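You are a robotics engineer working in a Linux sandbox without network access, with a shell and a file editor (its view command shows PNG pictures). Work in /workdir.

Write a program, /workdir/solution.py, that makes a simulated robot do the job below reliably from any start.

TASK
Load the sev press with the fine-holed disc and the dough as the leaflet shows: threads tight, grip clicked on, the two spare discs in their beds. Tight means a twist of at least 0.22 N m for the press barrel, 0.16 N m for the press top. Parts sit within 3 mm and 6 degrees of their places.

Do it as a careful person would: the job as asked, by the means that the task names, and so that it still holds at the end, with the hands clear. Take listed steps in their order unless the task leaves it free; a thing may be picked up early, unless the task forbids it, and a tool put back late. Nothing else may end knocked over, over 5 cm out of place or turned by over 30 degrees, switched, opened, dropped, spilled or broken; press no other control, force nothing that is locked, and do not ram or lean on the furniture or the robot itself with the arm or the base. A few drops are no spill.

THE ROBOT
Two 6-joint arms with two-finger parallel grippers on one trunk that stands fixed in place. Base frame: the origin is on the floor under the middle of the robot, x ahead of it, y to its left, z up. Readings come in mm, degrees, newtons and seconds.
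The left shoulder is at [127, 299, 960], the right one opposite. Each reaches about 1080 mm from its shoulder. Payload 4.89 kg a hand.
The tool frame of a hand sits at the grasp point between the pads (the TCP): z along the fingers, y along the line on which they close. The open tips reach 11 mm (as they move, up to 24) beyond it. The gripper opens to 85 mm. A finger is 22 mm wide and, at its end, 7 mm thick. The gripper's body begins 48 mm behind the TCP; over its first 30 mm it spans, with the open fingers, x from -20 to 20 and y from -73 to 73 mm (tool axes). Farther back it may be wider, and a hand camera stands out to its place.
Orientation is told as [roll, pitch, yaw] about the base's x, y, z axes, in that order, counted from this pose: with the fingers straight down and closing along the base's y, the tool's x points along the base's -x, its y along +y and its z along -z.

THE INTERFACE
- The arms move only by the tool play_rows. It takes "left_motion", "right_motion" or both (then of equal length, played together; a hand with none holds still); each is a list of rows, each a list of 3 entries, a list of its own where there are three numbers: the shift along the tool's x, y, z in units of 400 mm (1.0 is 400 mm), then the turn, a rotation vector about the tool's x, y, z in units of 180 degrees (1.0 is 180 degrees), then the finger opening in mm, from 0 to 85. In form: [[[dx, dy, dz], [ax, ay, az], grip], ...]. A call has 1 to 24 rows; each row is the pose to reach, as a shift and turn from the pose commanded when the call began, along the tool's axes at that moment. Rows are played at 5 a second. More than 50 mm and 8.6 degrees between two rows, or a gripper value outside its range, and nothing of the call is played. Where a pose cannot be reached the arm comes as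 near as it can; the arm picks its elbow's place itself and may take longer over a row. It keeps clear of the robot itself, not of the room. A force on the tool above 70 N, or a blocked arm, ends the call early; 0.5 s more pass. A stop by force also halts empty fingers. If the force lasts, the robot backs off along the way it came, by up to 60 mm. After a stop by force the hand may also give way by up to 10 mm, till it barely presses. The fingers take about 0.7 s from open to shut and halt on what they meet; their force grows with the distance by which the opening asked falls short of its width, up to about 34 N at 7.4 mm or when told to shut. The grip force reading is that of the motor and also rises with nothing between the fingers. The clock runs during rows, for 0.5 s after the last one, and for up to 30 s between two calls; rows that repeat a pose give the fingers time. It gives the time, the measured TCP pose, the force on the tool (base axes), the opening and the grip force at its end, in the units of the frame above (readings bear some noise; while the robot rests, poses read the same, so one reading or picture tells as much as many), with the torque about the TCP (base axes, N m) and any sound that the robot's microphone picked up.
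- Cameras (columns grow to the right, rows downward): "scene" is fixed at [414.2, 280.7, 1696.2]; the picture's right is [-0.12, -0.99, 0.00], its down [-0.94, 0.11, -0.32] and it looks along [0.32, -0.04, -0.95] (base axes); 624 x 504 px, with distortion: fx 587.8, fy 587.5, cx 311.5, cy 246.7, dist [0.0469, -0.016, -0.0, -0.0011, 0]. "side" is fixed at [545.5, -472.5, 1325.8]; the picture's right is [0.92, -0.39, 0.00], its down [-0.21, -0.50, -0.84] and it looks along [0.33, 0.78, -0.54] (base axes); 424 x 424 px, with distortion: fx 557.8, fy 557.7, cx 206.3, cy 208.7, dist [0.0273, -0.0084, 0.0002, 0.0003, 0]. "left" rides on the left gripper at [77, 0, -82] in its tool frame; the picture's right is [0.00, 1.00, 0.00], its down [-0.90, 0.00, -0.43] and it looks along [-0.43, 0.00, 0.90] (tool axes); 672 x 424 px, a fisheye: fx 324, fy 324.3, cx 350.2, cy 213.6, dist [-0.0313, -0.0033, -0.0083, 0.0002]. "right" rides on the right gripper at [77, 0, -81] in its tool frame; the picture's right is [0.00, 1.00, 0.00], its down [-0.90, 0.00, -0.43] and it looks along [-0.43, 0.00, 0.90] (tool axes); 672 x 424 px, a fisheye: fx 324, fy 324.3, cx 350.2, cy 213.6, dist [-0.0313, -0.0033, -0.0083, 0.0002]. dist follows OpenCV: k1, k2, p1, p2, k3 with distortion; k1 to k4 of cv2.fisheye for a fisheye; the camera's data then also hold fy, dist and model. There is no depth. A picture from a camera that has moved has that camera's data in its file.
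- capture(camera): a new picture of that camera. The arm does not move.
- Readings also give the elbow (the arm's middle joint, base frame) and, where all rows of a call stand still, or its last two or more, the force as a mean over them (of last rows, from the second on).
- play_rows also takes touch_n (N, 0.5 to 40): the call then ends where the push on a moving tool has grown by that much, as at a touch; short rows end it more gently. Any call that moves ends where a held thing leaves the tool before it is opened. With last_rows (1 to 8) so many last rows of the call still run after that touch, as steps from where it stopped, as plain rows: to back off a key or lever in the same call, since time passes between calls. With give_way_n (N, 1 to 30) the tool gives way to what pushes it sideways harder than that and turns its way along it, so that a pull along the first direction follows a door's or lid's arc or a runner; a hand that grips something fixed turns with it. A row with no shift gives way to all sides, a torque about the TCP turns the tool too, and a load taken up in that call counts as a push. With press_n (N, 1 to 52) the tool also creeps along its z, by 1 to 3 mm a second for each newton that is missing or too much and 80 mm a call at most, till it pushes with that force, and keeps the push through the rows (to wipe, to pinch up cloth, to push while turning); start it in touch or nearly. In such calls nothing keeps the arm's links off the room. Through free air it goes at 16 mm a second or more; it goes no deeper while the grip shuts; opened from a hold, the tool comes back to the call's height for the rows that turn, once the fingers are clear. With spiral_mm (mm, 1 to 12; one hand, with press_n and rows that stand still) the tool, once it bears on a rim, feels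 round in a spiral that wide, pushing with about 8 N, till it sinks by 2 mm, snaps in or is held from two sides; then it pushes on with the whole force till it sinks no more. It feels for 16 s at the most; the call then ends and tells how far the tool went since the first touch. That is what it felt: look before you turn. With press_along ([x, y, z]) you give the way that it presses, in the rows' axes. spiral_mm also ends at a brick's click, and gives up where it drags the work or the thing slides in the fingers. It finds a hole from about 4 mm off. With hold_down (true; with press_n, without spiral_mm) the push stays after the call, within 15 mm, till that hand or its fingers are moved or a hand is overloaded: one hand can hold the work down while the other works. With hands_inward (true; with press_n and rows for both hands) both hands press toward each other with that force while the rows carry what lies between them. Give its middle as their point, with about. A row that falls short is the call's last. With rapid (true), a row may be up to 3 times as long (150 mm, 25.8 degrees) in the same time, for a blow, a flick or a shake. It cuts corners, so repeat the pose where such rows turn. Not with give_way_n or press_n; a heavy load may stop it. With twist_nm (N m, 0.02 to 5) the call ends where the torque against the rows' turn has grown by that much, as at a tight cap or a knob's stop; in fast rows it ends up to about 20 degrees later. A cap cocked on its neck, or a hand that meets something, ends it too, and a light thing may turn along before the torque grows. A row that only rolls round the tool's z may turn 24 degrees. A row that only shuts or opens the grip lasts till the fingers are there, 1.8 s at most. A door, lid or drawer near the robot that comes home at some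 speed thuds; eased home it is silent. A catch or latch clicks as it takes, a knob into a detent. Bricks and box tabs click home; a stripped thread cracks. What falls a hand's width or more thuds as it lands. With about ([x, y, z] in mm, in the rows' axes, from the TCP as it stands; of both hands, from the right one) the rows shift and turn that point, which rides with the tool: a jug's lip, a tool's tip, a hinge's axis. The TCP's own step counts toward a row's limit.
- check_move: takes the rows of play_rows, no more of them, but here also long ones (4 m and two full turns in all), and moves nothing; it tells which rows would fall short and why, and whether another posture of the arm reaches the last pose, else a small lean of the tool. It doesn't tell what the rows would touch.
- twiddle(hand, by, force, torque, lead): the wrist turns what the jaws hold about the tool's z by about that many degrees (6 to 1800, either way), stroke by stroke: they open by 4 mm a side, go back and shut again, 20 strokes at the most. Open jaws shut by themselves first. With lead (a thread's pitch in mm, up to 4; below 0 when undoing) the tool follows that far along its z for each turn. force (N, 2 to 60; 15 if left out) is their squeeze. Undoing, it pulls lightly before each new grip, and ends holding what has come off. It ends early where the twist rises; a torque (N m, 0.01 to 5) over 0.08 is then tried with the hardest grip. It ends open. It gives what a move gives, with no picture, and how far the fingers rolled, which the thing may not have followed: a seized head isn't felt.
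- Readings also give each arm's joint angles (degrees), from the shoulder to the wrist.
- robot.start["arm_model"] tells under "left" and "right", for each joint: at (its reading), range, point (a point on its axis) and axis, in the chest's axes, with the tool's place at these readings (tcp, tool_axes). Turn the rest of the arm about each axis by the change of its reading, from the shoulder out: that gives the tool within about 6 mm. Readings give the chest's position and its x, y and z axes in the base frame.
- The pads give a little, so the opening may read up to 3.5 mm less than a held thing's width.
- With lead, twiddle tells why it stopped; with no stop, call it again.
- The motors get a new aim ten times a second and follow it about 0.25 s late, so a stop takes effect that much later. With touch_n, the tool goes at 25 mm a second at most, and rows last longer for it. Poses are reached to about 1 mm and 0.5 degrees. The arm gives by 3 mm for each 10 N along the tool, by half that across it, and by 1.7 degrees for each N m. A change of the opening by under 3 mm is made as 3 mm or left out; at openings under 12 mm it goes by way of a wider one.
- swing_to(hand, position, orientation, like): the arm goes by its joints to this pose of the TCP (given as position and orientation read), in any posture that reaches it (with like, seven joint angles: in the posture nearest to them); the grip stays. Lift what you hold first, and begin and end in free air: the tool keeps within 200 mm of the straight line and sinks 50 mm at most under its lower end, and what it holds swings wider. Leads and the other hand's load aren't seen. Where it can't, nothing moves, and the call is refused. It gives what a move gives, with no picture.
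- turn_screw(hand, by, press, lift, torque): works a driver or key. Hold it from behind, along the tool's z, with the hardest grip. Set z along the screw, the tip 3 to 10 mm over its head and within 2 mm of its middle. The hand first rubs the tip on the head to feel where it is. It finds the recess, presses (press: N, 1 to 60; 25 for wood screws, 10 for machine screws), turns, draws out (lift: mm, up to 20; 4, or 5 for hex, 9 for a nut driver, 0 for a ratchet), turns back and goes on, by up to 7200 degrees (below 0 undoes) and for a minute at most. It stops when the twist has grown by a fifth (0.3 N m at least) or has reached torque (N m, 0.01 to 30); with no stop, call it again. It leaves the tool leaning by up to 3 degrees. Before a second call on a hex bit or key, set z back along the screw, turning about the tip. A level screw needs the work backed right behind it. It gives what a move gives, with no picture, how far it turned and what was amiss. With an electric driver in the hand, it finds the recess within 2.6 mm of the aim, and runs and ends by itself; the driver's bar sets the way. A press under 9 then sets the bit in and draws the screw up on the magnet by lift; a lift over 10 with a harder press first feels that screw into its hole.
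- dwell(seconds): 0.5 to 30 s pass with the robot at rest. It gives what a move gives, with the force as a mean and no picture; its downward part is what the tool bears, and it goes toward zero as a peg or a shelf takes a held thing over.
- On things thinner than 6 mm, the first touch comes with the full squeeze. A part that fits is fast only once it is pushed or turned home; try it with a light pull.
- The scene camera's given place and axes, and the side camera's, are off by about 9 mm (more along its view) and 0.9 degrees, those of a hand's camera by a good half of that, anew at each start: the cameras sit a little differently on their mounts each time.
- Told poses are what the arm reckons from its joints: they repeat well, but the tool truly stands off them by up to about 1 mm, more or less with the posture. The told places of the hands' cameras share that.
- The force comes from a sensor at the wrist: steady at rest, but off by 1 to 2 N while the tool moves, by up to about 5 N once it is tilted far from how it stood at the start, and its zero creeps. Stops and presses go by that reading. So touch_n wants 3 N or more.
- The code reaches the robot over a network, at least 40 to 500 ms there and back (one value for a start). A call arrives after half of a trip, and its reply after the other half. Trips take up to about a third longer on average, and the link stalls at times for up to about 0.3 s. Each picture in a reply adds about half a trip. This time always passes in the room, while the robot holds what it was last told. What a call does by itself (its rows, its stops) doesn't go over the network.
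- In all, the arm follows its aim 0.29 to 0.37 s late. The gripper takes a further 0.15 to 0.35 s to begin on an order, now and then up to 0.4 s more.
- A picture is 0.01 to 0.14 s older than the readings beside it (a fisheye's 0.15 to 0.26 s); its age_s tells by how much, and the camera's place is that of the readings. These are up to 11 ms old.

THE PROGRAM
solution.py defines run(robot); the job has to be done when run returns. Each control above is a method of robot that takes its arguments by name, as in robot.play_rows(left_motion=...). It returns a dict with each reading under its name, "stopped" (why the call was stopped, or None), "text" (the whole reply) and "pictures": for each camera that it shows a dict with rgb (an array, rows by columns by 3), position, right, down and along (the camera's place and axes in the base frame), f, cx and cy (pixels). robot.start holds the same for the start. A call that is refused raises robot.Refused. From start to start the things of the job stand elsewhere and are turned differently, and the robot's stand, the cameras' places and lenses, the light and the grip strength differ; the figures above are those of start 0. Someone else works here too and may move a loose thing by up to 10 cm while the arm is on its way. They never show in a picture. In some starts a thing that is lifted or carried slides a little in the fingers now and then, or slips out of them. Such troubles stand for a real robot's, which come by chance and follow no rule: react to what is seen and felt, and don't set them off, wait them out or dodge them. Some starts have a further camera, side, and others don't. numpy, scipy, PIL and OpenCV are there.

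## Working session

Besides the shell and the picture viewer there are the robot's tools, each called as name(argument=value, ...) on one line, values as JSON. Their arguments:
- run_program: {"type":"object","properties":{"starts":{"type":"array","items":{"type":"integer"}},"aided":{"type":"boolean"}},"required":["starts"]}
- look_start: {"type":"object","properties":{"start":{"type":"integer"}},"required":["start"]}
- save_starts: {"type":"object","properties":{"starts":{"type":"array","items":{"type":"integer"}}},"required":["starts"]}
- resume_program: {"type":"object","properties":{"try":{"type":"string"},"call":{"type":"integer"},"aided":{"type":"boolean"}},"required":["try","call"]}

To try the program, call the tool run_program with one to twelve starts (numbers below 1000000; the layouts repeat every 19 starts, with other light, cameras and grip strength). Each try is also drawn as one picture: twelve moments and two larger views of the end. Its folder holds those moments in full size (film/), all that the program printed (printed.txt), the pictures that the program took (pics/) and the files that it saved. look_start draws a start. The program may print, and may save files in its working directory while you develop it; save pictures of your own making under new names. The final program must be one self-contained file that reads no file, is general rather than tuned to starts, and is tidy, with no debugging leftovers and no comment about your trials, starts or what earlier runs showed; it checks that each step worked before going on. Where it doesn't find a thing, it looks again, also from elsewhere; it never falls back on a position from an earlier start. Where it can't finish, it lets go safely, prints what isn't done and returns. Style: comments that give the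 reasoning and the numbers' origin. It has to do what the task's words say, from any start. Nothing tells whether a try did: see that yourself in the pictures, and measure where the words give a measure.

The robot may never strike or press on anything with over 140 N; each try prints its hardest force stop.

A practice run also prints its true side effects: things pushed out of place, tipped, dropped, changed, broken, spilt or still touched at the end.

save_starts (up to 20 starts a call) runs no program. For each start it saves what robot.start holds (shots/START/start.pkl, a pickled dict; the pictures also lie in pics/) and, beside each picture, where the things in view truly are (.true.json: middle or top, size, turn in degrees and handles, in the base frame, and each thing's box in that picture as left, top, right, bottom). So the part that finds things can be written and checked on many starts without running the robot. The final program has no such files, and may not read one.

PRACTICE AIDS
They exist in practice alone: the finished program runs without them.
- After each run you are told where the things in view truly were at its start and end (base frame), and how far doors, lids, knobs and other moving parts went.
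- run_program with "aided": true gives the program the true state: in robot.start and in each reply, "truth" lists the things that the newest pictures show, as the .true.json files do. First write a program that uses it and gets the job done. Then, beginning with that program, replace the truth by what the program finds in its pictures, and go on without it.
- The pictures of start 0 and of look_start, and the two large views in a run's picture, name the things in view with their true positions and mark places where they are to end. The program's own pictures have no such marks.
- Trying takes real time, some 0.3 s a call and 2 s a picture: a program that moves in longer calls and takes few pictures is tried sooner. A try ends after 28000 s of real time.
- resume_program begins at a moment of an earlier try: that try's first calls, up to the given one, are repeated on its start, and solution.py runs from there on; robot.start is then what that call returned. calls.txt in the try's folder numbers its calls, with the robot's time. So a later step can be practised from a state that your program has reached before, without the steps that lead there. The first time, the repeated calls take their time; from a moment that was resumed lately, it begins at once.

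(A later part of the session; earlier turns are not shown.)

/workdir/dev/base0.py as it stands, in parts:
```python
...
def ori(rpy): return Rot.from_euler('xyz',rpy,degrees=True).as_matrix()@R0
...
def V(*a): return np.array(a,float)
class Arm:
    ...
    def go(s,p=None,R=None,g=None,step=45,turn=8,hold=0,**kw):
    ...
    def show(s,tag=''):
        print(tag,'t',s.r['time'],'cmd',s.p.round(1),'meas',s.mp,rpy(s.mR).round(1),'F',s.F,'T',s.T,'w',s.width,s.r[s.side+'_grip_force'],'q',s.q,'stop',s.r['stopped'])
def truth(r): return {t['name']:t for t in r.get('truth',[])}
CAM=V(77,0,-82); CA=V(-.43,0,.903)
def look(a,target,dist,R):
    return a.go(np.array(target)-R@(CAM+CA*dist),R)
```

run_program(starts=[0], aided=true)

```text
start 0: the program ran to its end; ended at 74 s after 54 calls; force stops 0; side effects: none; picture: runs/002_start0/film.png
truly, at the start (base frame, mm): sev press stand middle [847.0, 229.0, 754.0], turned -110.0 degrees; six-sided ring middle [711.0, 439.0, 749.0], turned 24.0 degrees; fine-holed disc middle [660.0, 249.0, 761.0], turned -98.0 degrees; potato dough roll middle [967.0, -14.0, 770.0], turned -101.0 degrees; plunger middle [907.0, 434.0, 795.0], turned 168.0 degrees; star disc middle [649.0, 172.0, 761.0], turned -98.0 degrees; slotted disc middle [671.0, 327.0, 761.0], turned -98.0 degrees; press barrel middle [627.0, 462.0, 765.0], turned -13.0 degrees; press top middle [811.0, 424.0, 753.0], turned 51.0 degrees; wooden palm grip middle [703.0, 8.0, 759.0], turned -36.0 degrees; folded blue t-shirt middle [825.0, -178.0, 771.0], turned -89.0 degrees; folded blue t-shirt middle [823.0, -175.0, 750.0], turned -91.0 degrees; steel saucer middle [857.0, 50.0, 745.0], turned 180.0 degrees; disc board middle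 [660.0, 249.0, 750.0], turned -98.0 degrees
truly, at the end (base frame, mm): sev press stand middle [847.0, 229.0, 754.0], turned -110.0 degrees; six-sided ring middle [711.0, 439.0, 749.0], turned 24.0 degrees; fine-holed disc middle [660.0, 249.0, 761.0], turned -98.0 degrees; potato dough roll middle [967.0, -14.0, 770.0], turned -101.0 degrees; plunger middle [907.0, 434.0, 795.0], turned 168.0 degrees; star disc middle [649.0, 172.0, 761.0], turned -98.0 degrees; slotted disc middle [671.0, 327.0, 761.0], turned -98.0 degrees; press barrel middle [627.0, 462.0, 765.0], turned -13.0 degrees; press top middle [811.0, 424.0, 753.0], turned 51.0 degrees; wooden palm grip middle [703.0, 8.0, 759.0], turned -36.0 degrees; steel saucer middle [857.0, 50.0, 745.0], turned 180.0 degrees; folded blue t-shirt middle [825.0, -178.0, 771.0], turned -89.0 degrees; folded blue t-shirt middle [823.0, -175.0, 750.0], turned -91.0 degrees; orange t-shirt middle [1064.0, -161.0, 773.0], its own corners (two of the hem, then the upper outer ends) [[985.0, -168.0, 741.0], [1057.0, -156.0, 741.0], [1115.0, -260.0, 741.0], [1010.0, -85.0, 741.0]], the middle of its top edge [1149.0, -184.0, 745.0], 20% lying open; sev press leaflet middle [1060.0, 244.0, 873.0], turned -91.0 degrees; disc board middle [660.0, 249.0, 750.0], turned -98.0 degrees
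6.4, 0.0, 57.0, 137.9, 96.4, 9.0] stop None
taken dict_keys(['stopped', 'text', 'taken', 'truth', 'pictures'])
 t 10.6 cmd [900. 140. 930.] meas [899.9 140.3 930.1] [  0.  -30.2  -0.1] F [-0.6  0.2 -0.6] T [-0.1  -0.11 -0.03] w 85.3 0.0 q [11.3, 47.5, 0.0, 66.2, 143.5, 95.6, 9.7] stop None
 t 12.4 cmd [900. 240. 930.] meas [900.  240.7 929.8] [ -0.1 -30.2  -0.1] F [-0.7 -0.1 -0.8] T [-0.07 -0.14  0.  ] w 85.3 0.0 q [3.6, 43.6, 0.0, 73.6, 147.3, 91.7, 3.0] stop None
 t 15.2 cmd [900. 340. 930.] meas [900.  339.4 930.1] [  0.  -30.2  -0.1] F [-0.5 -0.4 -0.2] T [-0.03 -0.08  0.03] w 85.3 0.1 q [-4.3, 41.4, 0.0, 77.6, 149.0, 87.8, -3.8] stop None
sev press stand t 21.4 cmd [847. 229. 803.] meas [847.7 229.6 802.9] [0. 0. 0.] F [-0.4 -0.4  0.4] T [ 0.04 -0.07  0.01] w 85.3 0.0 q [4.1, 54.0, 0.0, 60.9, 114.9, 90.0, 4.0] stop None
six-sided ring t 27.3 cmd [711. 439. 793.] meas [710.8 439.5 792.6] [0. 0. 0.] F [ 0.  -0.1  0.1] T [ 0.01 -0.01  0.01] w 85.3 0.0 q [-13.6, 36.3, 0.0, 96.9, 133.1, 90.0, -13.6] stop None
press top t 32.6 cmd [811. 424. 801.] meas [811.2 424.4 801. ] [0. 0. 0.] F [-0.8 -0.1  0. ] T [-0.03 -0.11  0.03] w 85.3 0.1 q [-10.6, 46.4, 0.0, 75.9, 122.3, 90.0, -10.7] stop None
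press barrel t 38.2 cmd [627. 462. 825.] meas [627.2 462.4 825.4] [0. 0. 0.] F [-0.1  0.2  0.2] T [-0.04 -0.01  0.02] w 85.3 0.1 q [-17.9, 24.6, 0.0, 110.7, 135.3, 90.0, -18.0] stop None
fine-holed disc t 43.6 cmd [660. 249. 797.] meas [660.4 249.  796.5] [0. 0. 0.] F [-0.3  0.1 -0.3] T [-0.03 -0.04  0.  ] w 85.3 0.2 q [3.5, 33.1, 0.0, 101.8, 134.9, 90.0, 3.5] stop None
star disc t 48.7 cmd [649. 172. 797.] meas [649.  172.  797.1] [0. 0. 0.] F [-0.3 -0.4  0. ] T [ 0.06 -0.04  0.01] w 85.3 0.1 q [10.7, 34.6, 0.0, 99.1, 133.6, 90.0, 10.7] stop None
slotted disc t 54.4 cmd [671. 327. 797.] meas [670.8 327.7 797. ] [0. 0. 0.] F [0.  0.  0.1] T [-0.01  0.    0.02] w 85.3 0.1 q [-3.9, 32.5, 0.0, 103.0, 135.4, 90.0, -4.0] stop None
plunger t 59.9 cmd [907. 434. 885.] meas [907.3 434.6 885.1] [0. 0. 0.] F [ 0.  -0.1  0.3] T [ 0.01 -0.01  0.  ] w 85.3 0.1 q [-10.1, 55.8, 0.0, 44.8, 100.6, 90.0, -10.1] stop None
wooden palm grip t 66.3 cmd [703.   8. 813.] meas [703.5   8.2 813. ] [0. 0. 0.] F [-0.4 -0.5 -0.1] T [ 0.04 -0.06  0.01] w 85.3 0.0 q [22.5, 47.1, 0.0, 72.6, 119.7, 90.0, 22.5] stop None
potato dough roll t 71.8 cmd [967. -14. 835.] meas [848.5  -2.8 835.8] [0. 0. 0.] F [-0.3 -0.3  0.3] T [ 0.06 -0.05  0.01] w 85.3 0.0 q [19.6, 68.3, 0.0, 27.5, 95.8, 90.0, 19.6] stop None
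```

```bash
cd /workdir; ls runs/002_start0 runs/002_start0/pics | head -80; head -50 runs/002_start0/printed.txt | cut -c1-400; head -20 runs/002_start0/calls.txt
```

```text
runs/002_start0:
calls.txt
film
film.png
pics
printed.txt
solution.py

runs/002_start0/pics:
000_left.json
000_left.png
000_right.json
000_right.png
000_scene.json
000_scene.png
000_side.json
000_side.png
003_left.json
003_left.png
006_left.json
006_left.png
008_left.json
008_left.png
011_left.json
011_left.png
013_left.json
013_left.png
015_left.json
015_left.png
020_left.json
020_left.png
025_left.json
025_left.png
030_left.json
030_left.png
035_left.json
035_left.png
040_left.json
040_left.png
045_left.json
045_left.png
050_left.json
050_left.png
055_left.json
055_left.png
060_left.json
060_left.png
066_left.json
066_left.png
{'name': 'sev press stand', 'centre': [847.0, 229.0, 754.0], 'size': [214.0, 96.0, 28.0], 'yaw': -110.0, 'tilt': 0, 'foot_top_z': [740.0, 768.0]}
['Refused', 'start']
time: 2.6
left_position: [700.2, 300.1, 1049.8]
left_orientation: [0.0, 0.1, -0.1]
left_ft_force: [-0.5, 0.2, -0.3]
left_wrist_torque: [-0.05, -0.06, 0.01]
left_grip_width: 85.3
left_grip_force: 0.3
left_joint angles: [-1.3, 20.9, 0.0, 78.7, 99.5, 90.0, -1.3]
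left_elbow: [212.1, 415.9, 1356.9]
right_position: [558.5, -56.8, 1037.9]
right_orientation: [0.0, -0.1, -0.2]
right_ft_force: [0.2, 0.0, -0.4]
right_wrist_torque: [0.02, 0.03, -0.03]
right_grip_width: 85.3
right_grip_force: 0.0
right_joint angles: [23.5, 16.4, 0.0, 86.6, 103.1, 90.0, 23.7]
right_elbow: [167.1, -366.1, 1368.0]
left joints allow a turn about the tool's z of: [170.0, -170.0]
chest position: [-0.1, 0.1, 960.1]
chest axes: [[1.0, -0.0002, 0.0], [0.0002, 1.0, -0.0001], [0.0, 0.0001, 1.0]]
dict_keys(['stopped', 'text', 'time', 'left_position', 'left_orientation', 'left_ft_force', 'left_wrist_torque', 'left_grip_width', 'left_grip_force', 'left_joint angles', 'left_elbow', 'right_position', 'right_orientation', 'right_ft_force', 'right_wrist_torque', 'right_grip_width', 'right_grip_force', 'right_joint angles', 'right_elbow', "left joints allow a turn about the tool's z of", 'chest p
 t 4.8 cmd [ 930.  340. 1020.] meas [ 930.3  340.8 1019.7] [ -0.  -34.8  -0.1] F [-0.9  0.2 -1.3] T [-0.12 -0.19 -0.01] w 85.3 0.0 q [-4.3, 39.5, 0.0, 69.3, 143.5, 87.5, -3.6] stop None
 t 6.8 cmd [ 930.  240. 1020.] meas [ 930.   240.3 1019.7] [  0.1 -35.   -0.1] F [-0.7  0.8 -0.8] T [-0.18 -0.12 -0.08] w 85.3 0.1 q [3.5, 42.0, 0.0, 65.1, 142.0, 92.0, 2.8] stop None
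 t 8.7 cmd [ 930.  140. 1020.] meas [ 930.3  140.3 1020.1] [  0.1 -35.   -0.1] F [-0.8  0.4 -0.8] T [-0.13 -0.13 -0.05] w 85.3 0.0 q [11.1, 46.4, 0.0, 57.0, 137.9, 96.4, 9.0] stop None
taken dict_keys(['stopped', 'text', 'taken', 'truth', 'pictures'])
 t 10.6 cmd [900. 140. 930.] meas [899.9 140.3 930.1] [  0.  -30.2  -0.1] F [-0.6  0.2 -0.6] T [-0.1  -0.11 -0.03] w 85.3 0.0 q [11.3, 47.5, 0.0, 66.2, 143.5, 95.6, 9.7] stop None
 t 12.4 cmd [900. 240. 930.] meas [900.  240.7 929.8] [ -0.1 -30.2  -0.1] F [-0.7 -0.1 -0.8] T [-0.07 -0.14  0.  ] w 85.3 0.0 q [3.6, 43.6, 0.0, 73.6, 147.3, 91.7, 3.0] stop None
 t 15.2 cmd [900. 340. 930.] meas [900.  339.4 930.1] [  0.  -30.2  -0.1] F [-0.5 -0.4 -0.2] T [-0.03 -0.08  0.03] w 85.3 0.1 q [-4.3, 41.4, 0.0, 77.6, 149.0, 87.8, -3.8] stop None
sev press stand t 21.4 cmd [847. 229. 803.] meas [847.7 229.6 802.9] [0. 0. 0.] F [-0.4 -0.4  0.4] T [ 0.04 -0.07  0.01] w 85.3 0.0 q [4.1, 54.0, 0.0, 60.9, 114.9, 90.0, 4.0] stop None
six-sided ring t 27.3 cmd [711. 439. 793.] meas [710.8 439.5 792.6] [0. 0. 0.] F [ 0.  -0.1  0.1] T [ 0.01 -0.01  0.01] w 85.3 0.0 q [-13.6, 36.3, 0.0, 96.9, 133.1, 90.0, -13.6] stop None
press top t 32.6 cmd [811. 424. 801.] meas [811.2 424.4 801. ] [0. 0. 0.] F [-0.8 -0.1  0. ] T [-0.03 -0.11  0.03] w 85.3 0.1 q [-10.6, 46.4, 0.0, 75.9, 122.3, 90.0, -10.7] stop None
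press barrel t 38.2 cmd [627. 462. 825.] meas [627.2 462.4 825.4] [0. 0. 0.] F [-0.1  0.2  0.2] T [-0.04 -0.01  0.02] w 85.3 0.1 q [-17.9, 24.6, 0.0, 110.7, 135.3, 90.0, -18.0] stop None
fine-holed disc t 43.6 cmd [660. 249. 797.] meas [660.4 249.  796.5] [0. 0. 0.] F [-0.3  0.1 -0.3] T [-0.03 -0.04  0.  ] w 85.3 0.2 q [3.5, 33.1, 0.0, 101.8, 134.9, 90.0, 3.5] stop None
star disc t 48.7 cmd [649. 172. 797.] meas [649.  172.  797.1] [0. 0. 0.] F [-0.3 -0.4  0. ] T [ 0.06 -0.04  0.01] w 85.3 0.1 q [10.7, 34.6, 0.0, 99.1, 133.6, 90.0, 10.7] stop None
slotted disc t 54.4 cmd [671. 327. 797.] meas [670.8 327.7 797. ] [0. 0. 0.] F [0.  0.  0.1] T [-0.01  0.    0.02] w 85.3 0.1 q [-3.9, 32.5, 0.0, 103.0, 135.4, 90.0, -4.0] stop None
plunger t 59.9 cmd [907. 434. 885.] meas [907.3 434.6 885.1] [0. 0. 0.] F [ 0.  -0.1  0.3] T [ 0.01 -0.01  0.  ] w 85.3 0.1 q [-10.1, 55.8, 0.0, 44.8, 100.6, 90.0, -10.1] stop None
wooden palm grip t 66.3 cmd [703.   8. 813.] meas [703.5   8.2 813. ] [0. 0. 0.] F [-0.4 -0.5 -0.1] T [ 0.04 -0.06  0.01] w 85.3 0.0 q [22.5, 47.1, 0.0, 72.6, 119.7, 90.0, 22.5] stop None
potato dough roll t 71.8 cmd [967. -14. 835.] meas [848.5  -2.8 835.8] [0. 0. 0.] F [-0.3 -0.3  0.3] T [ 0.06 -0.05  0.01] w 85.3 0.0 q [19.6, 68.3, 0.0, 27.5, 95.8, 90.0, 19.6] stop None
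1 2.6 s play_rows
2 4.8 s play_rows
3 5.1 s capture
4 6.8 s play_rows
5 7.0 s capture
6 8.7 s play_rows
7 8.9 s capture
8 10.6 s play_rows
9 10.8 s capture
10 12.4 s play_rows
11 12.6 s capture
12 15.2 s play_rows
13 15.4 s capture
14 17.2 s play_rows
15 19.7 s play_rows
16 21.4 s play_rows
17 21.6 s capture
18 23.4 s play_rows
19 25.5 s play_rows
20 27.3 s play_rows
```

View /workdir/runs/002_start0/film.png

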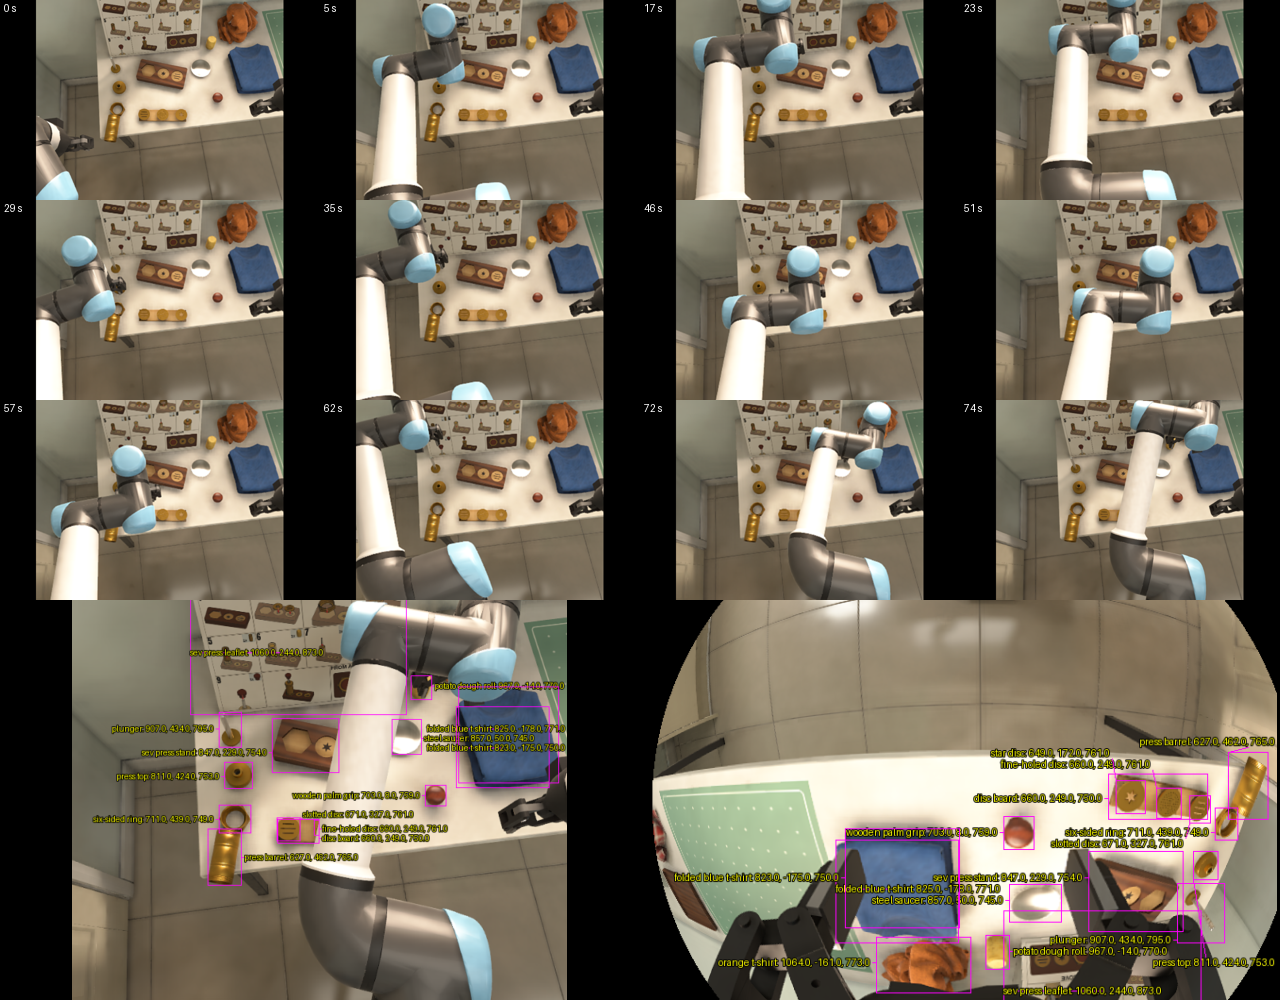

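```bash
cd /workdir && cat > dev/mont.py <<'EOF'
import sys,cv2,numpy as np,argparse
ap=argparse.ArgumentParser(); ap.add_argument('out'); ap.add_argument('files',nargs='+'); ap.add_argument('-c',type=int,default=2); ap.add_argument('-s',type=float,default=1); ap.add_argument('-r',action='store_true'); ap.add_argument('-b',default='')
a=ap.parse_args()
ims=[]
for f in a.files:
    im=cv2.imread(f)
    if a.b:
        x0,y0,x1,y1=map(int,a.b.split(',')); im=im[y0:y1,x0:x1]
    if a.r: im=im[::-1,::-1]
    im=cv2.resize(im,None,fx=a.s,fy=a.s,interpolation=cv2.INTER_CUBIC if a.s>=1 else cv2.INTER_AREA)
    cv2.putText(im,f.split('/')[-1][:-4],(3,14),0,.5,(255,0,255),1)
    ims.append(im)
H=max(i.shape[0] for i in ims); W=max(i.shape[1] for i in ims)
ims=[cv2.copyMakeBorder(i,0,H-i.shape[0],0,W-i.shape[1],0) for i in ims]
while len(ims)%a.c: ims.append(np.zeros_like(ims[0]))
cv2.imwrite(a.out,np.vstack([np.hstack(ims[i:i+a.c]) for i in range(0,len(ims),a.c)]))
EOF
P=runs/002_start0/pics; python3 dev/mont.py tmp/a.png $P/003_left.png $P/008_left.png $P/015_left.png $P/011_left.png -r -s 1.4
python3 dev/mont.py tmp/b.png $P/020_left.png $P/025_left.png $P/030_left.png $P/035_left.png $P/040_left.png $P/045_left.png $P/050_left.png $P/055_left.png $P/060_left.png -r -c 3 -s 1.4 -b 130,0,570,320
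```

```text
(no output)
```

View /workdir/tmp/a.png

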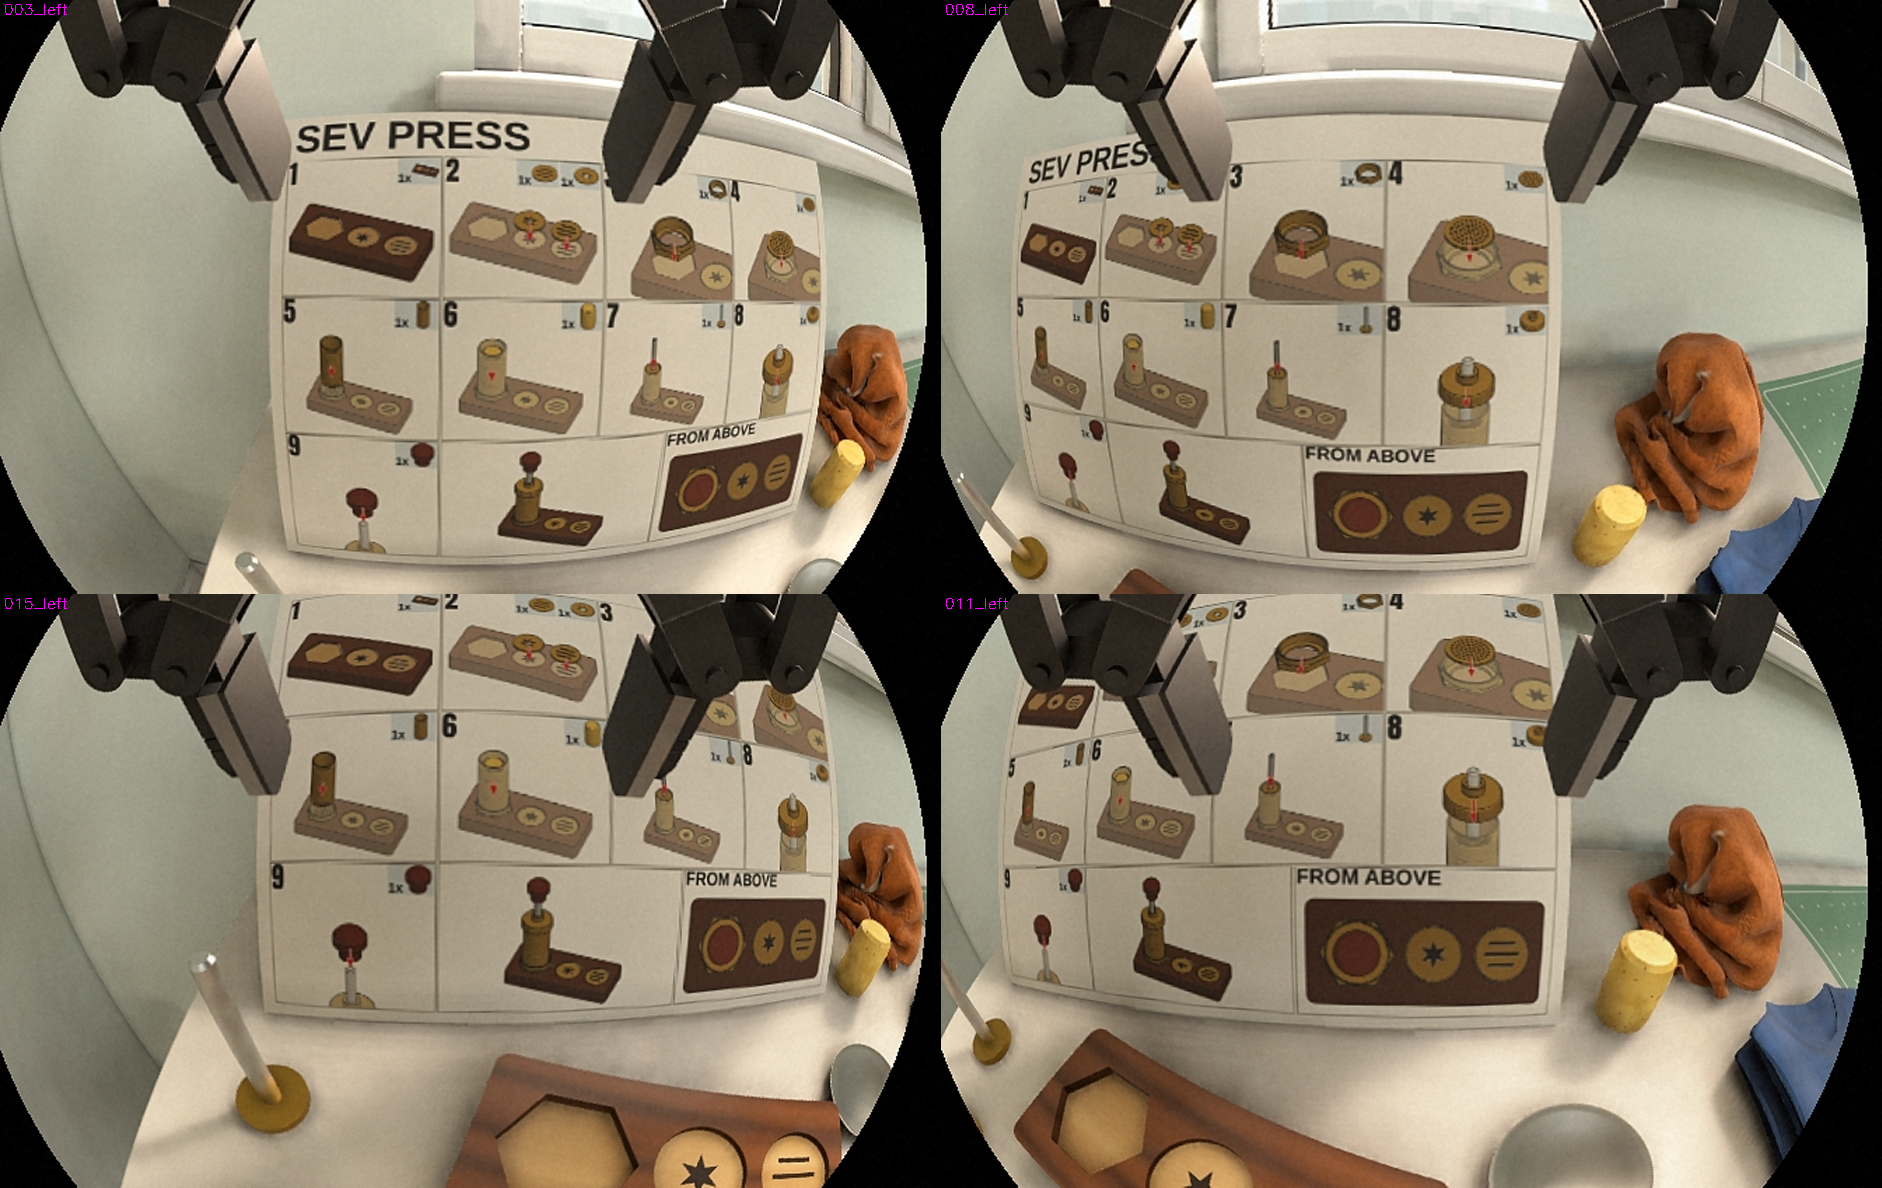

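View /workdir/tmp/b.png

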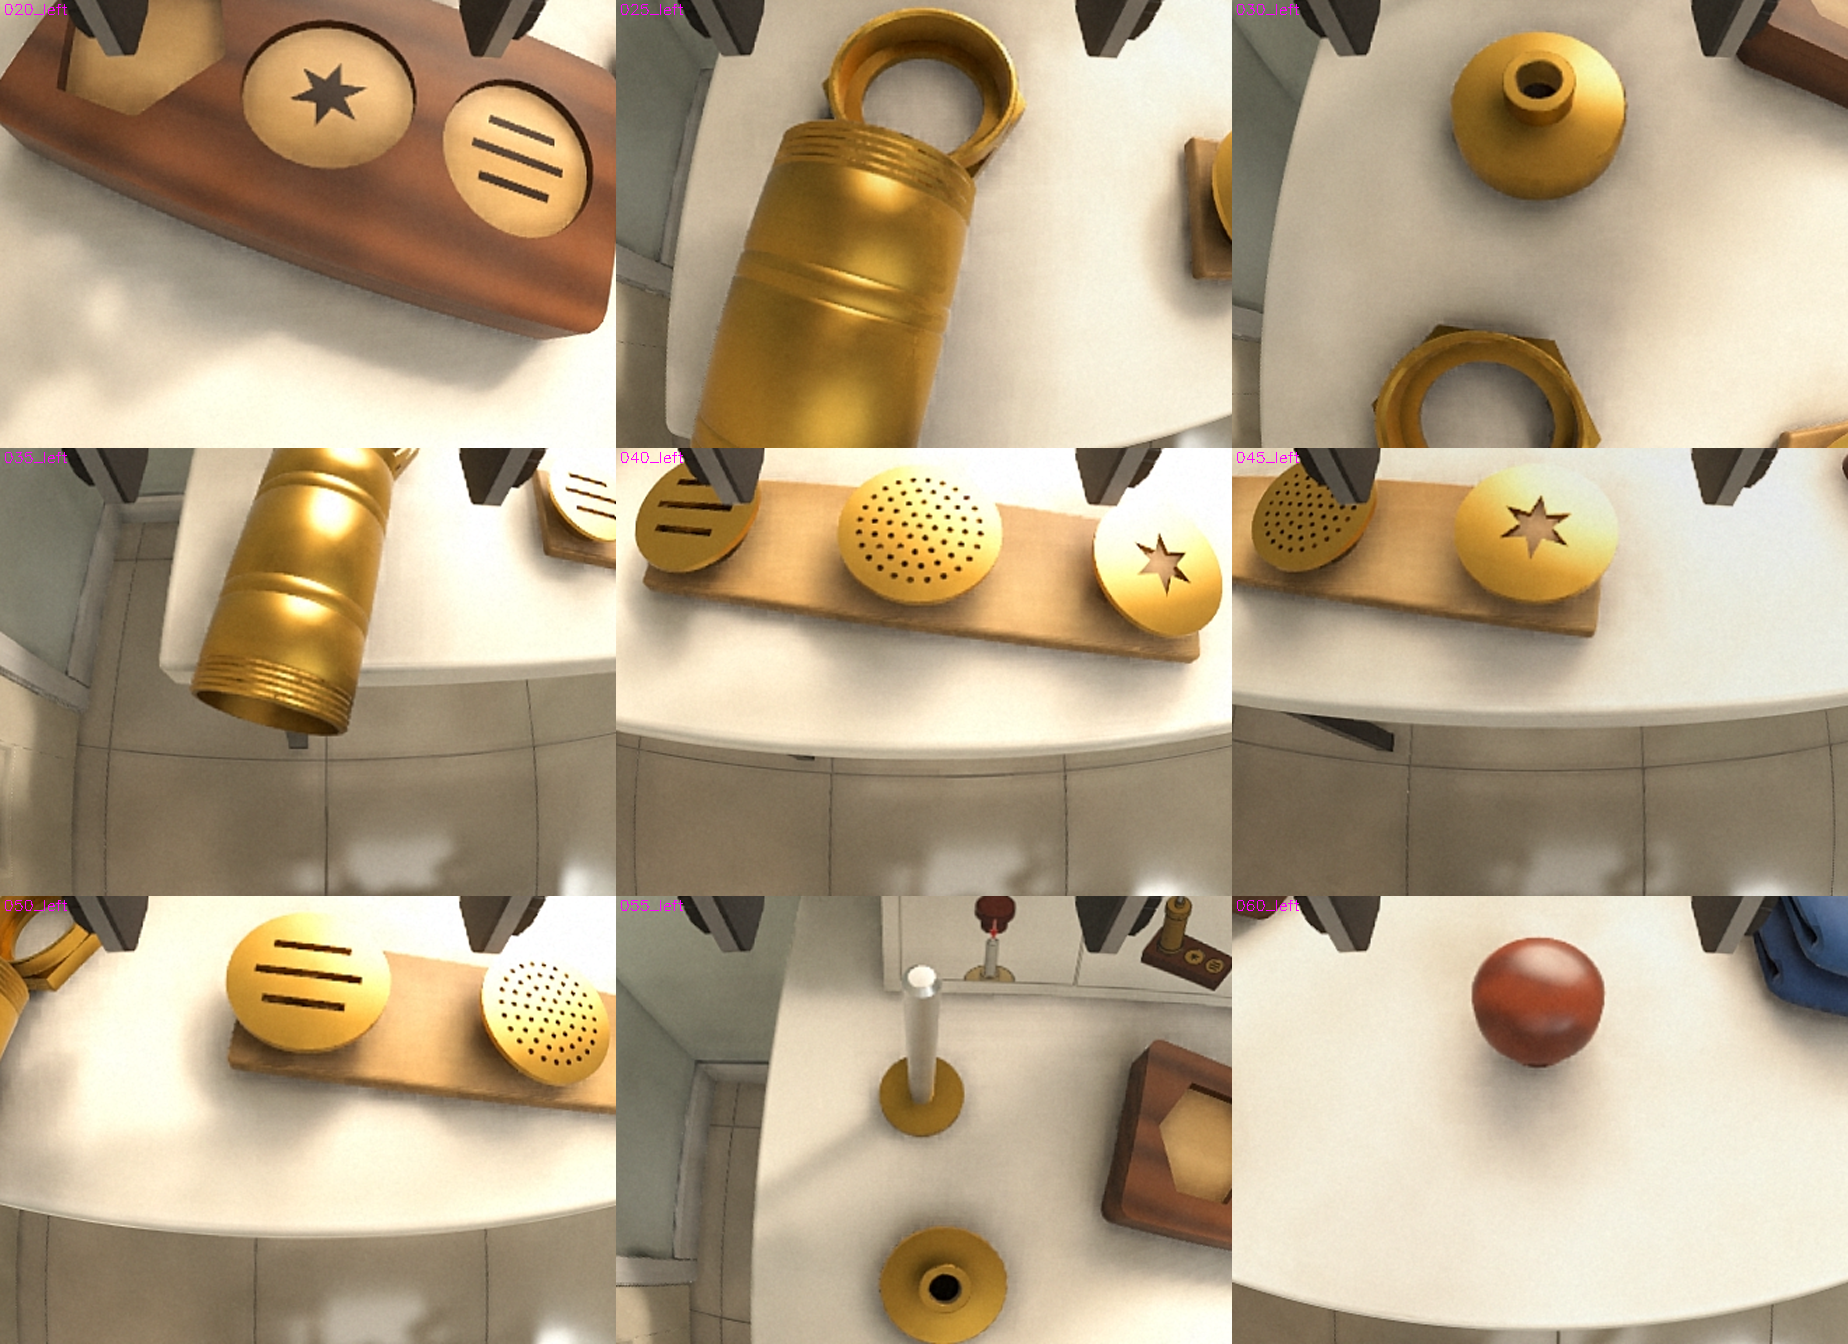

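```bash
cd /workdir && cat dev/base0.py > solution.py; cat >> solution.py <<'EOF'
def run(robot):
    L=Arm(robot,'left'); T=truth(robot.start); D=[]
    Rr=Arm(robot,'right'); Rr.go([480,-330,1080])
    def cap(tag):
        L.go(hold=1)
        r=robot.capture(camera='left'); D.append(dict(tag=tag,pic=r['pictures']['left'],p=L.mp,R=L.mR,w=L.width,q=L.q,truth=truth(r)))
    s=T['sev press stand']; c=V(*s['centre'][:2],768)
    L.go([700,300,1000])
    for yaw,pitch,d in [(0,0,200),(0,20,190),(60,0,200),(120,0,230),(-60,0,200),(-120,0,230),(0,-20,200),(0,0,300)]:
        look(L,c,d,ori([0,pitch,yaw])); cap('stand')
    for n in ['six-sided ring','press top','potato dough roll','wooden palm grip','fine-holed disc','star disc','slotted disc','press barrel','plunger']:
        c=V(*T[n]['centre'][:2],T[n]['foot_top_z'][1])
        L.go([L.p[0],L.p[1],920]); L.go([c[0],c[1],920],ori([0,0,0]))
        for yaw,pitch,d in [(0,0,150),(0,20,160),(-70,0,170),(70,0,170)]:
            look(L,c,d,ori([0,pitch,yaw])); cap(n)
    L.go([L.p[0],L.p[1],950]); L.go([520,440,950],ori([0,0,0]))
    for n,dz in [('press top',25),('six-sided ring',25),('potato dough roll',25),('star disc',5),('wooden palm grip',5)]:
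        c=V(*T[n]['centre']); R=ori([0,-50,0])
        L.go([520,c[1],900],R)
        L.go(V(min(c[0]-150,545),c[1],c[2]+dz+5)-R@CAM,R); cap(n+' side'); L.show(n)
        L.go([520,c[1],900],R)
    L.go([700,150,900],ori([0,0,0]))
    for g in (85,70,57,50,42,25,10,0):
        L.go(g=g); cap('g%d'%g); L.show()
    pickle.dump(D,open('D.pkl','wb'))
EOF
```

```text
(no output)
```

run_program(starts=[10], aided=true)

```text
start 10: the program ran to its end; ended at 298 s after 204 calls; force stops 0; side effects: none; picture: runs/003_start10/film.png
truly, at the start (base frame, mm): sev press stand middle [824.0, 243.0, 754.0], turned 90.0 degrees; six-sided ring middle [672.0, 350.0, 749.0], turned 179.0 degrees; fine-holed disc middle [720.0, 199.0, 761.0], turned -86.0 degrees; potato dough roll middle [633.0, 247.0, 770.0], turned 113.0 degrees; plunger middle [861.0, 408.0, 795.0], turned -59.0 degrees; star disc middle [725.0, 121.0, 761.0], turned -86.0 degrees; slotted disc middle [714.0, 277.0, 761.0], turned -86.0 degrees; press barrel middle [756.0, 449.0, 765.0], turned -26.0 degrees; press top middle [648.0, 437.0, 753.0], turned 88.0 degrees; wooden palm grip middle [683.0, 18.0, 759.0], turned -40.0 degrees; disc board middle [720.0, 199.0, 750.0], turned -86.0 degrees; folded blue t-shirt middle [825.0, -178.0, 771.0], turned -89.0 degrees
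truly, at the end (base frame, mm): sev press stand middle [824.0, 243.0, 754.0], turned 90.0 degrees; six-sided ring middle [672.0, 350.0, 749.0], turned 179.0 degrees; fine-holed disc middle [720.0, 199.0, 761.0], turned -86.0 degrees; potato dough roll middle [633.0, 247.0, 770.0], turned 113.0 degrees; plunger middle [861.0, 408.0, 795.0], turned -59.0 degrees; star disc middle [725.0, 121.0, 761.0], turned -86.0 degrees; slotted disc middle [714.0, 277.0, 761.0], turned -86.0 degrees; press barrel middle [756.0, 449.0, 765.0], turned -26.0 degrees; press top middle [648.0, 437.0, 753.0], turned 88.0 degrees; wooden palm grip middle [683.0, 18.0, 759.0], turned -40.0 degrees; disc board middle [720.0, 199.0, 750.0], turned -86.0 degrees; steel saucer middle [857.0, 50.0, 745.0], turned 180.0 degrees; sev press leaflet middle [1036.0, 223.0, 873.0], turned -89.0 degrees; folded blue t-shirt middle [825.0, -178.0, 771.0], turned -89.0 degrees; folded blue t-shirt middle [823.0, -175.0, 750.0], turned -91.0 degrees
press top t 240.5 cmd [610.3 437.  789.3] meas [614.7 436.5 773.3] [ -0.1 -53.4   0.1] F [-1.6  0.   1.1] T [0.01 0.   0.02] w 85.3 0.0 q [-24.4, 50.9, 0.0, 137.6, 239.3, 70.7, -15.1] stop None
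six-sided ring t 248.7 cmd [634.3 350.  785.3] meas [638.9 349.5 771. ] [ -0.1 -53.4   0.1] F [-1.7  0.4  0.8] T [-0.02 -0.04 -0.03] w 85.3 0.0 q [-9.6, 51.1, 0.0, 132.3, 236.5, 82.3, -5.7] stop None
potato dough roll t 255.0 cmd [595.3 247.  806.3] meas [598.9 246.6 790. ] [ -0.1 -53.4   0.1] F [-1.7  0.3  0.9] T [-0.03  0.   -0.03] w 85.3 0.1 q [6.4, 47.7, 0.0, 134.1, 235.0, 95.2, 3.9] stop None
star disc t 261.7 cmd [657.3 121.  777.3] meas [662.8 120.9 764.5] [ -0.1 -53.4   0.1] F [-1.8  0.2  0.7] T [-0.01 -0.06 -0.02] w 85.3 0.1 q [20.9, 53.4, 0.0, 114.1, 219.0, 106.6, 12.9] stop None
wooden palm grip t 268.5 cmd [645.3  18.  775.3] meas [651.   18.  761.7] [ -0.1 -53.4   0.1] F [-1.9  0.3  1.2] T [-0.02 -0.01 -0.02] w 85.3 0.1 q [31.6, 55.6, 0.0, 104.7, 209.2, 114.9, 20.3] stop None
 t 275.2 cmd [700. 150. 900.] meas [697.7 150.1 889.9] [-0.  -3.3  0.2] F [-0.2  0.   0. ] T [-0.01 -0.03  0.  ] w 85.3 0.0 q [12.0, 32.1, 0.0, 87.6, 122.9, 90.7, 12.2] stop None
 t 278.5 cmd [700. 150. 900.] meas [697.7 150.1 889.9] [-0.  -3.3  0.2] F [ 0.   0.  -0.1] T [-0.02 -0.01  0.01] w 70.5 0.2 q [12.0, 32.1, 0.0, 87.6, 122.9, 90.7, 12.2] stop None
 t 281.6 cmd [700. 150. 900.] meas [697.7 150.1 889.9] [-0.  -3.3  0.2] F [-0.1  0.3  0. ] T [-0.05 -0.02 -0.01] w 57.2 0.0 q [12.0, 32.1, 0.0, 87.6, 122.9, 90.7, 12.2] stop None
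 t 284.8 cmd [700. 150. 900.] meas [697.7 150.1 889.9] [-0.  -3.3  0.2] F [-0.2  0.  -0.1] T [-0.01 -0.03  0.  ] w 50.4 0.0 q [12.0, 32.1, 0.0, 87.6, 122.9, 90.7, 12.2] stop None
 t 288.0 cmd [700. 150. 900.] meas [697.7 150.1 889.9] [-0.  -3.3  0.2] F [ 0.   0.1 -0.1] T [-0.02 -0.02  0.  ] w 42.4 0.1 q [12.0, 32.1, 0.0, 87.6, 122.9, 90.7, 12.2] stop None
 t 291.2 cmd [700. 150. 900.] meas [697.7 150.1 889.9] [-0.  -3.3  0.2] F [0.  0.1 0.2] T [-0.02 -0.01  0.01] w 25.2 0.1 q [12.0, 32.1, 0.0, 87.6, 122.9, 90.7, 12.2] stop None
 t 294.4 cmd [700. 150. 900.] meas [697.7 150.1 889.9] [-0.  -3.3  0.2] F [-0.2  0.2  0. ] T [-0.03 -0.03  0.01] w 10.4 0.1 q [12.0, 32.1, 0.0, 87.6, 122.9, 90.7, 12.2] stop None
 t 297.6 cmd [700. 150. 900.] meas [697.7 150.1 889.9] [-0.  -3.3  0.2] F [-0.2  0.1  0. ] T [-0.02 -0.03  0.  ] w 0.0 22.3 q [12.0, 32.1, 0.0, 87.6, 122.9, 90.7, 12.2] stop None
```

```bash
cd /workdir && ls runs/003_start10 && python3 -c "
import pickle,cv2
D=pickle.load(open('runs/003_start10/D.pkl','rb'))
import os; os.makedirs('tmp/d3',exist_ok=True)
for i,d in enumerate(D):
    cv2.imwrite(f'tmp/d3/{i:02d}.png',d['pic']['rgb'][...,::-1])
print([(i,d['tag']) for i,d in enumerate(D)])
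"; python3 dev/mont.py tmp/a.png tmp/d3/4[4-8].png tmp/d3/52.png -r -s 1.4
```

```text
D.pkl
calls.txt
film
film.png
pics
printed.txt
solution.py
[(0, 'stand'), (1, 'stand'), (2, 'stand'), (3, 'stand'), (4, 'stand'), (5, 'stand'), (6, 'stand'), (7, 'stand'), (8, 'six-sided ring'), (9, 'six-sided ring'), (10, 'six-sided ring'), (11, 'six-sided ring'), (12, 'press top'), (13, 'press top'), (14, 'press top'), (15, 'press top'), (16, 'potato dough roll'), (17, 'potato dough roll'), (18, 'potato dough roll'), (19, 'potato dough roll'), (20, 'wooden palm grip'), (21, 'wooden palm grip'), (22, 'wooden palm grip'), (23, 'wooden palm grip'), (24, 'fine-holed disc'), (25, 'fine-holed disc'), (26, 'fine-holed disc'), (27, 'fine-holed disc'), (28, 'star disc'), (29, 'star disc'), (30, 'star disc'), (31, 'star disc'), (32, 'slotted disc'), (33, 'slotted disc'), (34, 'slotted disc'), (35, 'slotted disc'), (36, 'press barrel'), (37, 'press barrel'), (38, 'press barrel'), (39, 'press barrel'), (40, 'plunger'), (41, 'plunger'), (42, 'plunger'), (43, 'plunger'), (44, 'press top side'), (45, 'six-sided ring side'), (46, 'potato dough roll side'), (47, 'star disc side'), (48, 'wooden palm grip side'), (49, 'g85'), (50, 'g70'), (51, 'g57'), (52, 'g50'), (53, 'g42'), (54, 'g25'), (55, 'g10'), (56, 'g0')]
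```

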